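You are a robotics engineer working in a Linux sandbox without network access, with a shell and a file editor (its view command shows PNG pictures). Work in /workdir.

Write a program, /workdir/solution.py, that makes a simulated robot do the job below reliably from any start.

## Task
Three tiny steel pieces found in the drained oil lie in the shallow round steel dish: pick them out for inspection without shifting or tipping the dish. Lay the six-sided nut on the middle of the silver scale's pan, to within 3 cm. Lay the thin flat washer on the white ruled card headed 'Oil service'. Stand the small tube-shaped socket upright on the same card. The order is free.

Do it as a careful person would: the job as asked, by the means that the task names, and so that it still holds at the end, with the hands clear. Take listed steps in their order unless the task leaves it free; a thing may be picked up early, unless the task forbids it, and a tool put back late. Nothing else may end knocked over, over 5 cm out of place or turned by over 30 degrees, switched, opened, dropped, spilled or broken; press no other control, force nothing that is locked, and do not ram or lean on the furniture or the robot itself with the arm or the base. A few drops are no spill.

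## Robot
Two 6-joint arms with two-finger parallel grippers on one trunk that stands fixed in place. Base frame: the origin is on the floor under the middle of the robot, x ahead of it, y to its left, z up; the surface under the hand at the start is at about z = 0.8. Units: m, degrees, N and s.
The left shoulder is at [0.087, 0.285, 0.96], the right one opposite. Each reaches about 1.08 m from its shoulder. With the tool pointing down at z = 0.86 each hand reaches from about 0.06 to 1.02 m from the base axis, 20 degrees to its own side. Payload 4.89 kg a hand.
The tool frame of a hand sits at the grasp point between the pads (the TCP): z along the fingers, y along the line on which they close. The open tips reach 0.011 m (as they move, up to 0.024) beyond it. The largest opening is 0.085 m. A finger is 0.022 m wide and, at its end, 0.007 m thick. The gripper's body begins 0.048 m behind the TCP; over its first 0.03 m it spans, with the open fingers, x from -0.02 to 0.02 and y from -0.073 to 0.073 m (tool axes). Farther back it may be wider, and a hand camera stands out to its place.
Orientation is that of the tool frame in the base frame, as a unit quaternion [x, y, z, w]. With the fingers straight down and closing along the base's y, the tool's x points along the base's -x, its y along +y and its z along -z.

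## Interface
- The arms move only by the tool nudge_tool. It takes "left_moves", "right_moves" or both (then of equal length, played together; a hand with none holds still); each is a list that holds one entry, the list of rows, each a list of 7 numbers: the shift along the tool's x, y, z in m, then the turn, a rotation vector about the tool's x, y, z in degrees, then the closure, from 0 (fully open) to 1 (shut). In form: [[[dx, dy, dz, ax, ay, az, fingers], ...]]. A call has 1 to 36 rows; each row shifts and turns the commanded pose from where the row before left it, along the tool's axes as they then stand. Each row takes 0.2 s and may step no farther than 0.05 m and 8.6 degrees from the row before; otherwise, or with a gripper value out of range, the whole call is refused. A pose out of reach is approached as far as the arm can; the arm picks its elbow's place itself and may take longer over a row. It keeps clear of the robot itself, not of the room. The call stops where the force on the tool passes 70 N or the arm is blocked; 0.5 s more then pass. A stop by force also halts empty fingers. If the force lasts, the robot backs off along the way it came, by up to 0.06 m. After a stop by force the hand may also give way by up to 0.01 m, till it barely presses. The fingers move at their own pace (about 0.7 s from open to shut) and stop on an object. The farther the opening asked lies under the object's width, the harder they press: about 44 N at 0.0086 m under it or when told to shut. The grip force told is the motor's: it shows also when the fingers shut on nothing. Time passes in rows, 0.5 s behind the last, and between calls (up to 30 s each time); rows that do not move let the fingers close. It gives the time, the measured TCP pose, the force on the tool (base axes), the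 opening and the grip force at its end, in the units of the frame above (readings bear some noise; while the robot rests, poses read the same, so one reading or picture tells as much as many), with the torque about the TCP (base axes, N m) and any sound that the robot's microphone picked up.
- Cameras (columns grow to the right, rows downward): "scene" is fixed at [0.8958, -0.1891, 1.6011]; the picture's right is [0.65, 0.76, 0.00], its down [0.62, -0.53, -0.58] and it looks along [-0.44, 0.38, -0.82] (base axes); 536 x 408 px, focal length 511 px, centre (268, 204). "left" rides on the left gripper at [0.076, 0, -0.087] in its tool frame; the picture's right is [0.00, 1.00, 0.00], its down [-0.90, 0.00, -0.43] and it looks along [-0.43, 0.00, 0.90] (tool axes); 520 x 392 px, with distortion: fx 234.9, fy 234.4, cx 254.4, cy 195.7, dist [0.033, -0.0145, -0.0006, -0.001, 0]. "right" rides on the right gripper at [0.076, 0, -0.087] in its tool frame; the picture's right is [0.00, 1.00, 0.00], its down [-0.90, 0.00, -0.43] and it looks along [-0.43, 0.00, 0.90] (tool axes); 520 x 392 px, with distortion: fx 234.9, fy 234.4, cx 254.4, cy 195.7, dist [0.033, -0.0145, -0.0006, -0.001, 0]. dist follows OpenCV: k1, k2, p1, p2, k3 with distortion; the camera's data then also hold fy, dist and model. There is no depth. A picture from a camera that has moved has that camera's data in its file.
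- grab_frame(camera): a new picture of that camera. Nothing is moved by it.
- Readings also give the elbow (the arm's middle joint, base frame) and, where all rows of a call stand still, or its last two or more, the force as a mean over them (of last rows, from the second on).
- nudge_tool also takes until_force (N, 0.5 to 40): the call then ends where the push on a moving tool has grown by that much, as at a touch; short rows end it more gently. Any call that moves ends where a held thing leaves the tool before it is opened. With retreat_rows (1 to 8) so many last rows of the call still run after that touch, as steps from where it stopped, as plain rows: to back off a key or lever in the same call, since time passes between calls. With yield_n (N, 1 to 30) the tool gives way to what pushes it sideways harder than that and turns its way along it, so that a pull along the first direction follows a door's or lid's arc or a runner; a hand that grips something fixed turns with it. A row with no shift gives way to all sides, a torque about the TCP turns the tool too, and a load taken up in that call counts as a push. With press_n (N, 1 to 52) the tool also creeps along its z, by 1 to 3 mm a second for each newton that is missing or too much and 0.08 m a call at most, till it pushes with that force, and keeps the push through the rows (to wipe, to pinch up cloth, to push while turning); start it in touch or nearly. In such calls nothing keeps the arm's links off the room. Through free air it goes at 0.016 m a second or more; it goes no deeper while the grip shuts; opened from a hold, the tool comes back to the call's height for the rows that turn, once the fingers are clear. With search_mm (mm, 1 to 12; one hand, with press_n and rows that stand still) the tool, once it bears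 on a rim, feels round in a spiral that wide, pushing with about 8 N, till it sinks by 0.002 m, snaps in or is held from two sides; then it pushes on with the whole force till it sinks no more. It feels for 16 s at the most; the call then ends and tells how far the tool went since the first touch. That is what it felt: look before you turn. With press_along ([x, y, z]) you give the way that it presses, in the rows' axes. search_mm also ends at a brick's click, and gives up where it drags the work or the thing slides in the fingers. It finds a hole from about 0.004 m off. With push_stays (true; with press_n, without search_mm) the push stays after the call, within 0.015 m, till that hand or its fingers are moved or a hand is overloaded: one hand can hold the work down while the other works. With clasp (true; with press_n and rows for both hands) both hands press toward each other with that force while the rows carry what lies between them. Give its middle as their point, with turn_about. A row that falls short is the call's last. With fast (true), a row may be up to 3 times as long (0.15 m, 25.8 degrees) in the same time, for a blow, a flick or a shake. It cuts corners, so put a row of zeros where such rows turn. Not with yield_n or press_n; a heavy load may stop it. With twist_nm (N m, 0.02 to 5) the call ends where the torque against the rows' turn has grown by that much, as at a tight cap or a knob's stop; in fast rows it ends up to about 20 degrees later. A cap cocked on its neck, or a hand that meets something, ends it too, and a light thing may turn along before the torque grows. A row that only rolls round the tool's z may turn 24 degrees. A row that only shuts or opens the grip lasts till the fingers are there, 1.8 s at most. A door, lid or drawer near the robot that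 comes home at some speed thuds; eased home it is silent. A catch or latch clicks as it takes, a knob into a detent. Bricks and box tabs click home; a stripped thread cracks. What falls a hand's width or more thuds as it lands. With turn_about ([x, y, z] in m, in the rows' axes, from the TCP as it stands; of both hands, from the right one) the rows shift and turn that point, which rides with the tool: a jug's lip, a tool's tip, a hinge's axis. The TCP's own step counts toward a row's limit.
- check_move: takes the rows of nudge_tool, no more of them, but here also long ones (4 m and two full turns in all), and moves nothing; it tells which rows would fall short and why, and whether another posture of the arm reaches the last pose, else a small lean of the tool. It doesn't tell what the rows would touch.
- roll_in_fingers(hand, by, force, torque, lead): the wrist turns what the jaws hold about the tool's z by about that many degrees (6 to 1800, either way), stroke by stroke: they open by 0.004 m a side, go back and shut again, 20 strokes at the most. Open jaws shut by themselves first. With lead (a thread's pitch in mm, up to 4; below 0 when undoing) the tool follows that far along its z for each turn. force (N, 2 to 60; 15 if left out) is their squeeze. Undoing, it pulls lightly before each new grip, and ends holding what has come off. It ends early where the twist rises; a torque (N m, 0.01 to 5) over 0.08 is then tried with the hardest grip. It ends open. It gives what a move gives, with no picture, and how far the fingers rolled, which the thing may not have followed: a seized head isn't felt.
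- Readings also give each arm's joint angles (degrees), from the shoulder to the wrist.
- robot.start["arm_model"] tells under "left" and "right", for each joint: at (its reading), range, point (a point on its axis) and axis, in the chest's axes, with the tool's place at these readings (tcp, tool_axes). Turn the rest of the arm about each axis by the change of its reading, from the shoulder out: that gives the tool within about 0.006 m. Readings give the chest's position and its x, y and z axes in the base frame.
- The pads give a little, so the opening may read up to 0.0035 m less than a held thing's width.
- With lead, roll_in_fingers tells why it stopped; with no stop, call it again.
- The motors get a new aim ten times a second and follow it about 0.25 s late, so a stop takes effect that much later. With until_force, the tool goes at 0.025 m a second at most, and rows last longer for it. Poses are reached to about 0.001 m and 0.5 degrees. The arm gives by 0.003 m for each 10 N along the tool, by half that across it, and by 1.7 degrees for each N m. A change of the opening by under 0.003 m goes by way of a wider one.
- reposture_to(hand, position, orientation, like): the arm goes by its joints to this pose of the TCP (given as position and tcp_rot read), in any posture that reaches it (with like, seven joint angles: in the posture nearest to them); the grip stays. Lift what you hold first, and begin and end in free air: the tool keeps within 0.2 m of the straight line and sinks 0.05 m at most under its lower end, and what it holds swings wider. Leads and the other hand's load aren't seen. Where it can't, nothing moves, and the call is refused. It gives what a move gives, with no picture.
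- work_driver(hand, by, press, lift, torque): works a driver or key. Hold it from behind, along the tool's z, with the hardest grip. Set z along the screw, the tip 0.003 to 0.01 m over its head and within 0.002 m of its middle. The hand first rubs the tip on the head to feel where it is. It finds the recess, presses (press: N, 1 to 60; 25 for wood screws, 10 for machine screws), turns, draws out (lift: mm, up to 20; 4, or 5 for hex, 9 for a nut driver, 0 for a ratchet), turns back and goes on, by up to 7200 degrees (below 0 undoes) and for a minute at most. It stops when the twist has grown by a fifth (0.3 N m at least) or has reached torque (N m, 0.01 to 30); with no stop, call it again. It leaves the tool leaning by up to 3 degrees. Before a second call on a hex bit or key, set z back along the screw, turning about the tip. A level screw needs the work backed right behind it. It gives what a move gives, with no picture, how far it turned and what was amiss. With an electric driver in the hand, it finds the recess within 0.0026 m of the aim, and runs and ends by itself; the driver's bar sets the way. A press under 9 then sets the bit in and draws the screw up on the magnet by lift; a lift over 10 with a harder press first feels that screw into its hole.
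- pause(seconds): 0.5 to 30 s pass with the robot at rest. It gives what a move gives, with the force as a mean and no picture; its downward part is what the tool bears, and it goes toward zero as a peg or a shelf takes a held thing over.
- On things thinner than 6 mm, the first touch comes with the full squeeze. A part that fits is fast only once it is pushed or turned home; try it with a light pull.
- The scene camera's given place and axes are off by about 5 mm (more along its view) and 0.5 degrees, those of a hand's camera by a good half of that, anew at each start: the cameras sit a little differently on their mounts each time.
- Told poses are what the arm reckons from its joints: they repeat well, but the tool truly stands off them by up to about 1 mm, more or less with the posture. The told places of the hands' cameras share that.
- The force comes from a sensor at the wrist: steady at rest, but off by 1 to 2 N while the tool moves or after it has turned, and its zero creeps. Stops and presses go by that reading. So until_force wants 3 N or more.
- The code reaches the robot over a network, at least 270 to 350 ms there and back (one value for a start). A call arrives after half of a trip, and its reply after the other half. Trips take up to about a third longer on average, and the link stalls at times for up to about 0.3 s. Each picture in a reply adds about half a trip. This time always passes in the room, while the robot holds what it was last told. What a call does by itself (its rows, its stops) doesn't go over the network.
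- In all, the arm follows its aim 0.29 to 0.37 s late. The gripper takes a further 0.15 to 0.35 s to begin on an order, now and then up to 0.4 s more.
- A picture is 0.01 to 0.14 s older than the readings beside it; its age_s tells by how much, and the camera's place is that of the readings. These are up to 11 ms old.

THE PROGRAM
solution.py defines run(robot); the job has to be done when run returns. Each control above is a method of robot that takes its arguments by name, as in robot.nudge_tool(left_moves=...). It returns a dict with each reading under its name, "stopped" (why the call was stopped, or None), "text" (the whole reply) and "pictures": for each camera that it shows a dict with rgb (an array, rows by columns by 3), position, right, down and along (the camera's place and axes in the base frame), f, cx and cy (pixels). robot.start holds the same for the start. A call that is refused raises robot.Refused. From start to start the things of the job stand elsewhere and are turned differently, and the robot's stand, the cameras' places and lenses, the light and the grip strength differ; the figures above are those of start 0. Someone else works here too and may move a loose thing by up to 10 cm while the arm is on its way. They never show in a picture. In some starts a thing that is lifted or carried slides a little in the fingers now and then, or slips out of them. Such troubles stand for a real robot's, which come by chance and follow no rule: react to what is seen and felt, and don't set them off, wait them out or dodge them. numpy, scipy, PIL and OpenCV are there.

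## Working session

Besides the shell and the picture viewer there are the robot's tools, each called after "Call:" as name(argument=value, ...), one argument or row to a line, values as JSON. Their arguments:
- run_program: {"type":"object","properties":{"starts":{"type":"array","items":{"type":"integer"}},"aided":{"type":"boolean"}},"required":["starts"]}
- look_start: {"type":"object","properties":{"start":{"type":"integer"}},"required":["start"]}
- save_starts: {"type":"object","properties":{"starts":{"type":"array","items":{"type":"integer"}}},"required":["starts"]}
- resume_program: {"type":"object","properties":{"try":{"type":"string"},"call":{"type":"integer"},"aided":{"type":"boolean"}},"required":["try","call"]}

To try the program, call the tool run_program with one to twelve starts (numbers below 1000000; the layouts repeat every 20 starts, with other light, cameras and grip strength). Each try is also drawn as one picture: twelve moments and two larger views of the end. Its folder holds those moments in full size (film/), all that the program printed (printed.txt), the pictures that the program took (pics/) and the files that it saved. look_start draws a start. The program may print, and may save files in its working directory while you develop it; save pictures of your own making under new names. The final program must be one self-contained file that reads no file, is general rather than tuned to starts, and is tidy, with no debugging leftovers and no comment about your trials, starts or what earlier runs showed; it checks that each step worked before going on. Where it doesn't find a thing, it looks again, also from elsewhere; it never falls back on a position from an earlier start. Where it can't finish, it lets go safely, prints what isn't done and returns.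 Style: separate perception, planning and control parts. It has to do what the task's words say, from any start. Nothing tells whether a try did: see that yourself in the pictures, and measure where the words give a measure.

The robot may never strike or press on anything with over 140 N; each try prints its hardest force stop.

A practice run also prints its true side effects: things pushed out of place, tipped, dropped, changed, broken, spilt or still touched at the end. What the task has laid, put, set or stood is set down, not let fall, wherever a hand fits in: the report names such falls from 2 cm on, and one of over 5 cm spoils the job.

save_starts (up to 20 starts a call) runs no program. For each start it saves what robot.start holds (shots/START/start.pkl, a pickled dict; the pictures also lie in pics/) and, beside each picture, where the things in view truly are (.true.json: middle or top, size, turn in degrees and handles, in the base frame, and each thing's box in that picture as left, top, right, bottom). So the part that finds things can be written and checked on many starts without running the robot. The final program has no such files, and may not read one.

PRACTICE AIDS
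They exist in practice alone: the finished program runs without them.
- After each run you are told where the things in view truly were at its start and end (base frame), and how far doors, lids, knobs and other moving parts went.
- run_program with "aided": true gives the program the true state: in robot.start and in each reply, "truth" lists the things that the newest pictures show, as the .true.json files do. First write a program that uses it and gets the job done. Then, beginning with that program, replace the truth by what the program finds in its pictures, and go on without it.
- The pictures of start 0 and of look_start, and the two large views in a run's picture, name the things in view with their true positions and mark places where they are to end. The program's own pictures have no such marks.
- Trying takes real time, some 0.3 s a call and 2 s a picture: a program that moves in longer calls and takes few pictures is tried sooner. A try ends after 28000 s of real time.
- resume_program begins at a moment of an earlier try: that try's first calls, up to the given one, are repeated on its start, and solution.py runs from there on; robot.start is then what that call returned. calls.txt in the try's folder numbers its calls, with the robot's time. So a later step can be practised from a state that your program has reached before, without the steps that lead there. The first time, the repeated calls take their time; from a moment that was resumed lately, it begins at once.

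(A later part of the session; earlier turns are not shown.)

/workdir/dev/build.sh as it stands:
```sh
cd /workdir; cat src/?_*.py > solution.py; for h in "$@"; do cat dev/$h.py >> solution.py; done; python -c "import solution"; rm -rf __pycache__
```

```bash
cd /workdir && cat src/d_control.py
```

```text
# ======================================================================================
# Control
# ======================================================================================

PARKED = Pose(np.array([0.42, -0.45, 1.1]))
HIGH, CLOSE = 0.23, 0.078
SURVEY_REACH = 0.055
LENIENT = 0.82
SLIP_LAG = 0.07
TOUCH_FORCE = 3.0
FREE_STEP, CARRY_STEP, TURN_STEP = 0.045, 0.022, 7.5
MOST_ROWS = 36
MOST_TRIES = 9


class Setback(Exception):
    """A step did not work out; it may be tried again."""


class Hindrance(Setback):
    """A setback that another try at once is unlikely to overcome."""


class Arm:
    """Moves one arm through poses given in the base frame."""

    def __init__(self, robot, side):
        self.robot, self.side, self.reading, self.asked = robot, side, robot.start, 0.085

    @property
    def rotation(self):
        return Rotation.from_quat(self.reading[f"{self.side}_tcp_rot"])

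    @property
    def pose(self):
        _, closing, tool = self.rotation.as_matrix().T
        yaw = np.degrees(np.arctan2(-closing[0], closing[1]))
        return Pose(np.array(self.reading[f"{self.side}_position"], float), yaw,
                    np.degrees(np.arctan2(-tool @ heading(yaw), -tool[2])))

    @property
    def opening(self):
        return self.reading[f"{self.side}_width"]

    def play(self, steps, **options):
        """Play (shift, turn, opening) steps; gives why they were stopped, or None."""
        rows = [[*map(float, shift), *map(float, turn), float(np.clip(1 - opening / 0.085, 0, 1))]
                for shift, turn, opening in steps]
        for first in range(0, len(rows), MOST_ROWS):
            moves = {f"{self.side}_moves": [rows[first:first + MOST_ROWS]]}
            try:
                self.reading = self.robot.nudge_tool(**moves, **options)
            except self.robot.Refused as refusal:
                raise Setback(f"a move was refused: {refusal}") from refusal
            if self.reading["stopped"]:
                return self.reading["stopped"]
        return None

    def follow(self, waypoints, step, **options):
        """Go through the waypoints, easing in and out; gives why it was stopped, or None."""
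        path = np.array([[*p.position, p.yaw, p.pitch] for p in (self.pose, *waypoints)])
        legs = np.diff(path, axis=0)
        rows = np.maximum(np.linalg.norm(legs[:, :3], axis=1) / step,
                          np.linalg.norm(legs[:, 3:], axis=1) / TURN_STEP)
        marks = np.concatenate([[0], np.cumsum(rows + 1e-9)])
        paces = np.array([0.5] + [1.0] * int(marks[-1]) + [0.4, 0.1])
        position, rotation, steps = path[0, :3], self.rotation, []
        for mark in np.cumsum(paces) / paces.sum() * marks[-1]:
            *place, yaw, pitch = (np.interp(mark, marks, column) for column in path.T)
            pose = Pose(np.array(place), yaw, pitch)
            steps.append((rotation.inv().apply(pose.position - position),
                          (rotation.inv() * pose.rotation).as_rotvec(degrees=True), self.asked))
            position, rotation = pose.position, pose.rotation
        return self.play(steps, **options)

    def feel_to(self, pose, step):
        """Move toward a pose until something is touched; tells whether it was."""
        return self.follow([pose], step, until_force=TOUCH_FORCE) is not None

    def draw_back(self, height):
        """Back out along the fingers and on upward, also if a held thing is lost on the way."""
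        out = self.pose.withdrawn(min(height, APPROACH))
        goal = out.raised(max(height - APPROACH, 0))
        if self.follow([out, goal], 0.01):
            self.follow([goal], 0.01)

    def ease_fingers(self, opening, pace=0.001):
        """Change the opening slowly, so that a light piece is neither struck nor flicked."""
        count = min(int(abs(opening - self.asked) / pace) + 1, MOST_ROWS - 2)
        openings = [*np.linspace(self.asked, opening, count + 1)[1:], opening, opening]
        self.asked = opening
        self.play([(np.zeros(3), np.zeros(3), each) for each in openings])

    def holds(self, grasp):
        return -min(grasp.piece.squeeze - 0.0025, 0.0045) < self.opening - grasp.span < 0.004

    def finger_corners(self):
        tip = tip_reach(self.opening)
        return [self.pose.position + self.rotation.apply(
                    list(product((-half, half), (side * inner, side * outer), (tip - near, tip - far))))
                for (half, inner, outer, near, far), side in product(finger_boxes(self.opening), (-1, 1))]


class Job:
    """The whole job, done with the left hand and its camera."""

    def __init__(self, robot):
        self.robot, self.arm, self.bench = robot, Arm(robot, "left"), Bench()
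        self.mount = np.zeros(6)
        self.overviews = []
        self.held = None
        self.failed_grasps = []
        self.last_place = {}
        self.set_down = set()

    # ---- moving and looking

    def travel(self, pose):
        start = self.arm.pose
        hang = max(self.held.piece.height, self.held.piece.width / 2) if self.held else 0.0
        route = plan_route(self.bench, start, pose, hang)
        stopped = self.arm.follow(route, CARRY_STEP if self.held else FREE_STEP)
        self.check_grip(start)
        if stopped or np.linalg.norm(self.arm.pose.position - pose.position) > 0.006:
            raise Setback(f"the hand did not arrive ({stopped or 'out of reach'})")

    def check_grip(self, came_from):
        """A slip is felt late, so a lost piece is sought a little way back."""
        if self.held and not self.arm.holds(self.held):
            piece, self.held = self.held.piece, None
            back = came_from.position - self.arm.pose.position
            self.last_place[piece] = (self.arm.pose.position
                                      + back * SLIP_LAG / max(np.linalg.norm(back), SLIP_LAG))
            raise Setback(f"the {piece.name} slipped out of the fingers")

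    def look(self):
        picture = self.robot.grab_frame(camera="left")["pictures"]["left"]
        return View(picture, self.mount, self.arm.finger_corners())

    def look_from_scene(self):
        return View(self.robot.grab_frame(camera="scene")["pictures"]["scene"])

    def look_at(self, target, height, yaw, lean, aside=0.0):
        pose = viewpoint(self.bench, target, height, yaw, lean, aside)
        short = TABLE_Z + CLOSE - self.arm.pose.position[2]
        if short > 0.01:
            self.arm.draw_back(short)
        if not self.held:
            self.arm.asked = 0.085
        self.travel(pose)
        return self.look()

    def overview(self, target):
        view = self.look_at(target, HIGH, 0, 12)
        self.overviews.append(view)
        self.bench.add_overview(view)
        return view

    # ---- finding things

    def fixture_hints(self, fixture):
        """Places worth a look for a fixture, the likeliest first."""
        known = self.bench.fixtures.get(fixture)
        if known:
            yield known.centre
        sources = [self.look_from_scene]
        sources += [lambda spot=spot: self.overview(spot) for spot in sweep_spots()]
        if self.overviews:
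            sources.insert(0, lambda: self.overviews[-1])
        for source in sources:
            seen = find_fixture(fixture, source(), strictness=0.7)
            if seen:
                yield seen.centre

    def locate_fixture(self, fixture):
        for strictness in (1.0, LENIENT):
            for hint in self.fixture_hints(fixture):
                view = self.overview(hint)
                seen = find_fixture(fixture, view, hint, 0.06, strictness)
                if seen:
                    self.bench.fixtures[fixture] = seen
                    self.bench.add_overview(view)
                    return seen
        raise Setback(f"the {fixture.name} was not found")

    def calibrate_camera(self):
        """Learn how the camera sits on the hand from views of the card all round."""
        card = self.locate_fixture(CARD)
        views = [self.overviews[-1]] + [self.look_at(card.centre, 0.1, *how) for how in
                                        ((-75, 13, 0.02), (0, 20, -0.04), (75, 15, 0.0))]
        cards = [find_fixture(CARD, view, card.centre, 0.025, LENIENT) for view in views]
        if not all(cards):
            raise Setback("the card moved while it was being looked at")
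        mount, misfit = calibrate(views, cards)
        if misfit > 0.0004:
            raise Setback("the views of the card do not agree")
        self.mount = mount
        for view in self.overviews:
            view.set_mount(mount)
        for fixture, known in self.bench.fixtures.items():
            view = min(reversed(self.overviews), key=lambda v: round(apart(v.eye, known.centre), 1))
            self.bench.fixtures[fixture] = find_fixture(fixture, view, known.centre, 0.025) or known

    def survey(self, spot, turn=0.0, strictness=1.0):
        """Look closely at a spot from three sides and note which pieces lie there."""
        bench, yaw = self.bench, viewing_yaw(self.bench, spot) + turn
        sides = (-55, 0, 55) if self.arm.pose.yaw < yaw else (55, 0, -55)
        views = [self.look_at(spot, CLOSE, yaw + side, 13 if side else 18) for side in sides]
        bench.pieces = {piece: seen for piece, seen in bench.pieces.items()
                        if apart(seen.centre, spot) > SURVEY_REACH}
        elsewhere = [*bench.pieces, self.held and self.held.piece]
        candidates = [pose for piece in PIECES if piece not in elsewhere for pose in
                      piece_candidates(views, piece, spot, SURVEY_REACH + 0.003, bench.ground)]
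        for seen in best_arrangement(list(filter(bench.plausible, candidates)), strictness):
            self.note(seen)
        return views

    def note(self, seen):
        self.bench.pieces[seen.thing], self.last_place[seen.thing] = seen, seen.centre

    def piece_hints(self, piece):
        """Places worth a close look for a piece, the likeliest first."""
        bench = self.bench
        last = self.last_place.get(piece, bench.fixtures[DISH].centre)
        if bench.beyond(DISH, last) < -0.005:
            yield bench.fixtures[DISH].centre
        elif piece in bench.pieces or bench.covered(last):
            yield last
        nearby = [spot for spot in specks(self.overview(last), bench.cluttered)
                  if apart(spot, last) < 0.2]
        yield from nearby[:3]
        yield last
        self.locate_fixture(DISH)
        yield from sorted(fixture_spots(bench), key=lambda spot: apart(spot, last))
        for spot in sweep_spots():
            yield from specks(self.overview(spot), bench.cluttered)[:3]

    def search_at(self, piece, spot, *manner):
        """Survey a spot, and again if the dish has moved or the piece lies off to one side."""
        bench, dish = self.bench, self.bench.fixtures[DISH]
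        views = self.survey(spot, *manner)
        if apart(spot, dish.centre) < 0.02:
            if not any(still_there(view, dish) for view in views):
                self.survey(self.locate_fixture(DISH).centre, *manner)
        elif piece in bench.pieces and apart(spot, bench.pieces[piece].centre) > 0.025:
            self.survey(bench.pieces[piece].centre, *manner)
        return piece in bench.pieces

    def locate_piece(self, piece, turn):
        for strictness in (1.0, LENIENT):
            looked = []
            for hint in self.piece_hints(piece):
                in_reach = apart(hint, ARM_BASE) < arm_reach(TABLE_Z)
                if in_reach and all(apart(hint, spot) > 0.025 for spot in looked):
                    looked.append(hint)
                    if self.search_at(piece, hint, turn, strictness):
                        return self.bench.pieces[piece]
        self.bench.empty_grips.clear()
        raise Hindrance(f"the {piece.name} was not found")

    def glimpse(self, expected, reach):
        """The piece as a new picture shows it near its expected pose; None if it is not there."""
        view = self.look()
        if not self.bench.in_sight(view.eye, expected.centre):
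            return expected
        seen = refine_piece([view], expected, reach)
        return seen if seen.score >= GLANCE_SCORE else None

    # ---- handling pieces

    def reach_round(self, grasp):
        """Set the open fingers on the surface round a piece; tells how early they touched."""
        arm, name = self.arm, grasp.piece.name
        arm.asked = grasp.opening
        self.travel(grasp.pose.withdrawn(APPROACH))
        for height in (APPROACH, 0.01):
            if arm.feel_to(grasp.pose.withdrawn(height), 0.003):
                raise Setback(f"the fingers met something over the {name}")
            if not self.glimpse(grasp.seen, 0.002):
                raise Setback(f"the {name} is no longer where it was seen")
        for _ in range(2):
            if not arm.feel_to(grasp.pose.withdrawn(-0.006), 0.0013):
                raise Setback(f"the fingers found no surface under the {name}")
            early = arm.pose.position[2] - grasp.pose.position[2]
            if early < 0.0012:
                break
        if early > min(resting_height(grasp.piece, grasp.seen.tipped) + 0.0008, 0.005):
            raise Setback(f"the fingers met something beside the {name}")
        return early

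    def pick(self, grasp):
        """Grip a piece, with the fingertips on the surface only if it is thin, and lift it."""
        arm, piece = self.arm, grasp.piece
        early = self.reach_round(grasp)
        if piece is not WASHER:
            clearance = 0.004 if piece is SOCKET and not grasp.seen.tipped else 0.0015
            arm.draw_back(float(np.clip(clearance - early, 0.0007, clearance)))
        arm.ease_fingers(grasp.span - piece.squeeze)
        if not arm.holds(grasp):
            self.bench.empty_grips.append(grasp.seen)
            arm.ease_fingers(grasp.opening, 0.003)
            raise Setback(f"the fingers did not get hold of the {piece.name}")
        self.held = replace(grasp, pose=replace(grasp.pose, position=arm.pose.position))
        self.set_down.discard(piece)
        del self.bench.pieces[piece]
        if grasp.pose.pitch:
            arm.draw_back(APPROACH)
            self.check_grip(grasp.pose)

    def lower(self, pose):
        """Lower the held piece till it bears; it may hang lower in the fingers than it did."""
        arm, slack = self.arm, self.held.piece.height + 0.002
        touched = arm.feel_to(pose.raised(0.006), 0.0025)
        for _ in range(4):
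            self.check_grip(pose)
            before = arm.pose.position[2] if touched else np.inf
            touched = arm.feel_to(pose.raised(-0.008), 0.0013)
            early = arm.pose.position[2] - pose.position[2]
            if not touched or early < 0.002 or before - arm.pose.position[2] < 0.001:
                break
        self.check_grip(pose)
        return touched and early < slack

    def let_go(self):
        grasp, self.held = self.held, None
        self.last_place[grasp.piece] = self.arm.pose.position
        self.arm.ease_fingers(grasp.opening, 0.0015)
        self.arm.draw_back(0.04)

    def deliver(self):
        """Carry the held piece to its goal, set it down and see that it rests there."""
        bench, piece = self.bench, self.held.piece
        fixture = destination(piece)
        for attempt in range(3):
            if attempt:
                self.survey(self.locate_fixture(fixture).centre)
            release = plan_release(bench, self.held)
            if release is None:
                continue
            self.travel(release.pose.raised(0.04))
            in_doubt = not attempt and not release.pose.pitch
            if in_doubt and not still_there(self.look(), bench.fixtures[fixture]):
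                continue
            if self.lower(release.pose):
                break
        else:
            raise Hindrance(f"there is no room for the {piece.name} on the {fixture.name}")
        self.let_go()
        self.set_down.add(piece)
        resting = self.glimpse(release.seen, 0.005)
        if resting:
            self.note(resting)

    def free_hand(self):
        """Set down whatever is held on the nearest level, open place and lift the hand."""
        if self.held:
            try:
                pose = resting_pose(self.bench, self.arm.pose)
                self.travel(pose.raised(0.04))
                self.lower(pose)
            except Setback:
                if self.held:
                    self.arm.feel_to(self.arm.pose.raised(-0.3), 0.003)
            if self.held:
                self.let_go()
        short = TABLE_Z + CLOSE - self.arm.pose.position[2]
        if short > 0.003:
            self.arm.draw_back(short)

    def handle(self, piece, tries):
        """Bring one piece to its goal; each new try looks and grips from another side."""
        seen = self.locate_piece(piece, (0.0, -20.0, 20.0)[tries % 3])
        if self.done(piece):
            return
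        grasp = plan_grasp(self.bench, seen, self.failed_grasps)
        if grasp is None:
            raise Hindrance(f"there is no room for the fingers round the {piece.name}")
        try:
            self.pick(grasp)
        except Setback:
            self.failed_grasps.append(grasp)
            raise
        self.deliver()

    # ---- the job

    def done(self, piece):
        return piece in self.set_down and self.bench.in_place(piece)

    def prepare(self):
        Arm(self.robot, "right").follow([PARKED], FREE_STEP)
        for step in (lambda: self.locate_fixture(SCALE), lambda: self.locate_fixture(DISH),
                     self.calibrate_camera):
            for tries_left in (2, 1, 0):
                try:
                    step()
                    break
                except Setback:
                    if not tries_left:
                        raise

    def inspect(self):
        """Look afresh at the scale and the card with what lies on them."""
        self.locate_fixture(SCALE)
        self.survey(self.bench.on_scale(PAN_MIDDLE))
        self.survey(self.locate_fixture(CARD).centre)

    def work(self):
        self.prepare()
        order, tries, inspected = list(PIECES), dict.fromkeys(PIECES, 0), False
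        while True:
            waiting = [piece for piece in order if not self.done(piece) and tries[piece] < MOST_TRIES]
            if not waiting:
                if inspected:
                    return
                self.inspect()
                inspected = True
                continue
            piece, inspected = waiting[0], False
            try:
                self.handle(piece, tries[piece])
            except Setback as setback:
                print(f"Trying again: {setback}.")
                self.free_hand()
                if isinstance(setback, Hindrance):
                    tries[piece] += 3
                if isinstance(setback, Hindrance) or tries[piece] % 3 == 2:
                    order.append(order.pop(order.index(piece)))
            tries[piece] += 1

    def withdraw(self):
        self.free_hand()
        self.arm.draw_back(TABLE_Z + HIGH - self.arm.pose.position[2])


def run(robot):
    job = Job(robot)
    for stage in (job.work, job.withdraw):
        try:
            stage()
        except Setback as setback:
            print(f"Stopped: {setback}.")
    for piece in PIECES:
        state = "Done" if job.done(piece) else "Not done"
        print(f"{state}: the {piece.name} on the {destination(piece).name}.")
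```

```bash
cd /workdir && cat dev/harness.py dev/slip.py dev/ends.py dev/ed.py; ls runs
```

```text
# ---------------- dev harness (logging only)
import pickle as _pk, time as _tm
_LOG=[]; _F=[None]; _T={}; _J=[None]
def _note(*a):
    j=_J[0]; print(f"{j.arm.reading['clock']:6.1f}",*a,file=_F[0],flush=True)
def _truth(r):
    t=r.get('truth')
    if t is None: return
    for x in (t['things'] if isinstance(t,dict) else t):
        k=x['name']; h=_J[0] and _J[0].held and _J[0].held.piece
        if k in _T and k in ('nut','washer','wrench socket','index card','steel parts dish','measuring jug','kitchen scale') and not (h and h.name in k):
            if np.linalg.norm(np.array(x['centre'])-_T[k]['centre'])>0.0025: _note('  MOVED',k,_T[k]['centre'],x['centre'],x.get('tilt'))
        _T[k]=x
def _fmt(x):
    if isinstance(x,Sighting):
        t=_T.get({'socket':'wrench socket','card':'index card','dish':'steel parts dish','scale':'kitchen scale'}.get(x.thing.name,x.thing.name))
        return f"<{x.thing.name} {np.round(x.centre,4)} y{x.yaw:.0f} s{x.score:.2f}{' TIPPED' if x.tipped else ''}"+(f" err{np.round((x.centre-t['centre'])*1e3,1)} tilt{t['tilt']}" if t else '')+'>'
    if isinstance(x,Pose): return f"P({np.round(x.position,4)},{x.yaw:.0f},{x.pitch:.0f})"
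    if isinstance(x,Contact): return f"C({_fmt(x.pose)},span{x.span:.4f},play{x.play},turn{x.turn},off{apart(x.pose.position,x.seen.centre):.3f},r{apart(x.seen.centre,_J[0].bench.fixtures[DISH].centre):.3f})"
    if isinstance(x,(Piece,Fixture)): return x.name
    if isinstance(x,list) and len(x)<4 and all(isinstance(v,Sighting) for v in x): return ' '.join(map(_fmt,x))
    if isinstance(x,dict): return ' '.join(_fmt(v) for v in x.values())
    if isinstance(x,tuple): return '('+','.join(_fmt(v) for v in x)+')'
    if isinstance(x,(np.ndarray,float)): return str(np.round(x,4))
    if isinstance(x,(bool,int,str,type(None),np.bool_)): return str(x)
    return '.'
_TAG=['']
def _wrap(owner,name):
    f=getattr(owner,name) if owner else globals()[name]
    def g(*a,**k):
        _TAG.append(name)
        try: r=f(*a,**k)
        except Setback as e: _note(name,'!!',e); raise
        finally: _TAG.pop()
        _note(name,*[s for s in map(_fmt,a) if s!='.' and name not in('best_arrangement','pick','deliver','plan_grasp','plan_release')],'->',_fmt(r)); return r
    if owner: setattr(owner,name,g)
    else: globals()[name]=g
for _n in ('locate_fixture','pick','lower','deliver','calibrate_camera','survey'): _wrap(Job,_n)
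for _n in ('calibrate','best_arrangement','plan_grasp','plan_release'): _wrap(None,_n)
def _glimpse(self,e,reach,_f=Job.glimpse):
    _TAG.append('glimpse'); r=_f(self,e,reach); _TAG.pop(); _LOG[-1]['exp']=(e.thing.name,e.centre,e.yaw,e.tipped); _note('glimpse',_fmt(r) if r else 'NONE '+_fmt(e)); return r
Job.glimpse=_glimpse
class _Robot:
    def __init__(s,r): s.r=r; s.start=r.start; s.Refused=r.Refused; _truth(r.start)
    def __getattr__(s,k): return getattr(s.r,k)
    def nudge_tool(s,**k):
        r=s.r.nudge_tool(**k); _truth(r); h=_J[0].held and _J[0].held.piece; t=h and _T.get({'socket':'wrench socket'}.get(h.name,h.name))
        _note('      mv',len(list(k.values())[0][0]),r['left_position'],r['left_force'],r['left_width'],r['left_finger_force'],(r['stopped'] or '')[:60],*((np.round(np.array(t['centre'])-r['left_position'],4),t['tilt']) if t else ()))
        return r
    def grab_frame(s,camera):
        r=s.r.grab_frame(camera=camera); _truth(r); j=_J[0]
        _LOG.append(dict(tag='/'.join(_TAG[1:]),cam=camera,pic=r['pictures'][camera],T=dict(_T),p=j.arm.pose.position,q=j.arm.rotation.as_quat(),w=j.arm.opening,mount=j.mount,t=j.arm.reading['clock'],held=j.held and j.held.piece.name,fix={f.name:(v.centre,v.yaw) for f,v in j.bench.fixtures.items()}))
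        return r
_init=Job.__init__
def _i(s,r): _init(s,r); _J[0]=s
Job.__init__=_i
_run=run
def run(robot):
    _F[0]=open('log.txt','w'); t=_tm.process_time()
    try: _run(_Robot(robot))
    finally: _note('cpu',_tm.process_time()-t); _pk.dump(_LOG,open('views.pkl','wb')); b=_J[0].bench; cv2.imwrite('map.png',np.dstack([b.bare*255,b.table*90,(b.tall_distance==0)*255]).astype('u1'))

# dev only: open the fingers in mid-carry to practise the recovery
_RNG=[None]; _LEFT={'socket':3,'nut':3,'washer':3}; MOST_TRIES=18
_nudge=_Robot.nudge_tool
def _slipping(s,**k):
    j=_J[0]
    if _RNG[0] is None: _RNG[0]=np.random.default_rng(int(s.start['pictures']['scene']['rgb'].sum())+SEED)
    g=_RNG[0]
    if j.held and _TAG[-1]=='deliver' and 'left_moves' in k and len(k['left_moves'][0])>7 and _LEFT[j.held.piece.name] and np.abs(np.array(k['left_moves'][0])[:,:3]).sum()>0.03:
        _LEFT[j.held.piece.name]-=1
        rows=[list(r) for r in k['left_moves'][0]]; n=len(rows)
        i=int(g.integers(0,min(n,5))) if g.random()<0.6 else int(g.integers(0,n-1))
        f=rows[0][6]; rows=(rows+[[0]*6+[f] for _ in range(5)])[:i+5]
        for r in rows[i:]: r[6]=float(1-(j.held.span+0.006)/0.085)
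        _note('DROP',j.held.piece.name,i,n)
        _nudge(s,left_moves=[rows]); r=dict(_nudge(s,left_moves=[[[0]*6+[f]]*3])); r['stopped']='dropped'
        t=_T[{'socket':'wrench socket'}.get(j.held.piece.name,j.held.piece.name)]
        _note('LANDED',t['centre'],'tilt',t['tilt'],'r',apart(t['centre'],_T['steel parts dish']['centre']).round(3))
        return r
    return _nudge(s,**k)
_Robot.nudge_tool=_slipping
SEED=0
import sys,pickle,glob,numpy as np,collections
for d in sorted(glob.glob(f'/workdir/runs/{sys.argv[1]}_*')):
    try: L=pickle.load(open(d+'/views.pkl','rb'))
    except Exception as e: print(d,e); continue
    a,b=L[8]['T'],L[-1]['T']; c=lambda T,k: np.array(T[k].get('centre',T[k].get('top')))
    print(d[-3:],'t',round(L[-1]['t']),'dish',(1e3*np.linalg.norm(c(a,'steel parts dish')-c(b,'steel parts dish'))).round(1),'card',(1e3*np.linalg.norm(c(a,'index card')-c(b,'index card'))).round(1),
      *[f"{k[-6:]}:{1e3*np.linalg.norm((c(b,k)-c(b,g))[:2]):.0f}/{b[k]['tilt']}" for k,g in (('wrench socket','index card'),('nut','kitchen scale pan'),('washer','index card'))])
    print('    ',dict(collections.Counter(l.strip().replace('Trying again: the ','') for l in open(d+'/printed.txt') if not l.startswith('Done'))))
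def sub(f,a,b):
    s=open(f).read(); assert s.count(a)==1,(f,a[:50],s.count(a)); open(f,'w').write(s.replace(a,b))
def between(f,a,b,new):
    s=open(f).read(); i=s.index(a); j=s.index(b,i); open(f,'w').write(s[:i]+new+s[j:])
A,B,C,D=[f'/workdir/src/{x}.py' for x in ('a_facts','b_perception','c_planning','d_control')]
002_start0
003_start0
004_start21
004_start22
004_start23
004_start24
004_start25
004_start26
004_start27
004_start28
004_start29
004_start30
005_start22
005_start24
005_start25
005_start27
006_start31
006_start32
006_start38
006_start39
007_start31
007_start38
008_start23
008_start31
008_start39
009_start21
009_start22
009_start24
009_start25
009_start27
009_start28
```

```bash
cd /workdir && sh dev/build.sh harness && wc -l solution.py
```

```text
1358 solution.py
```

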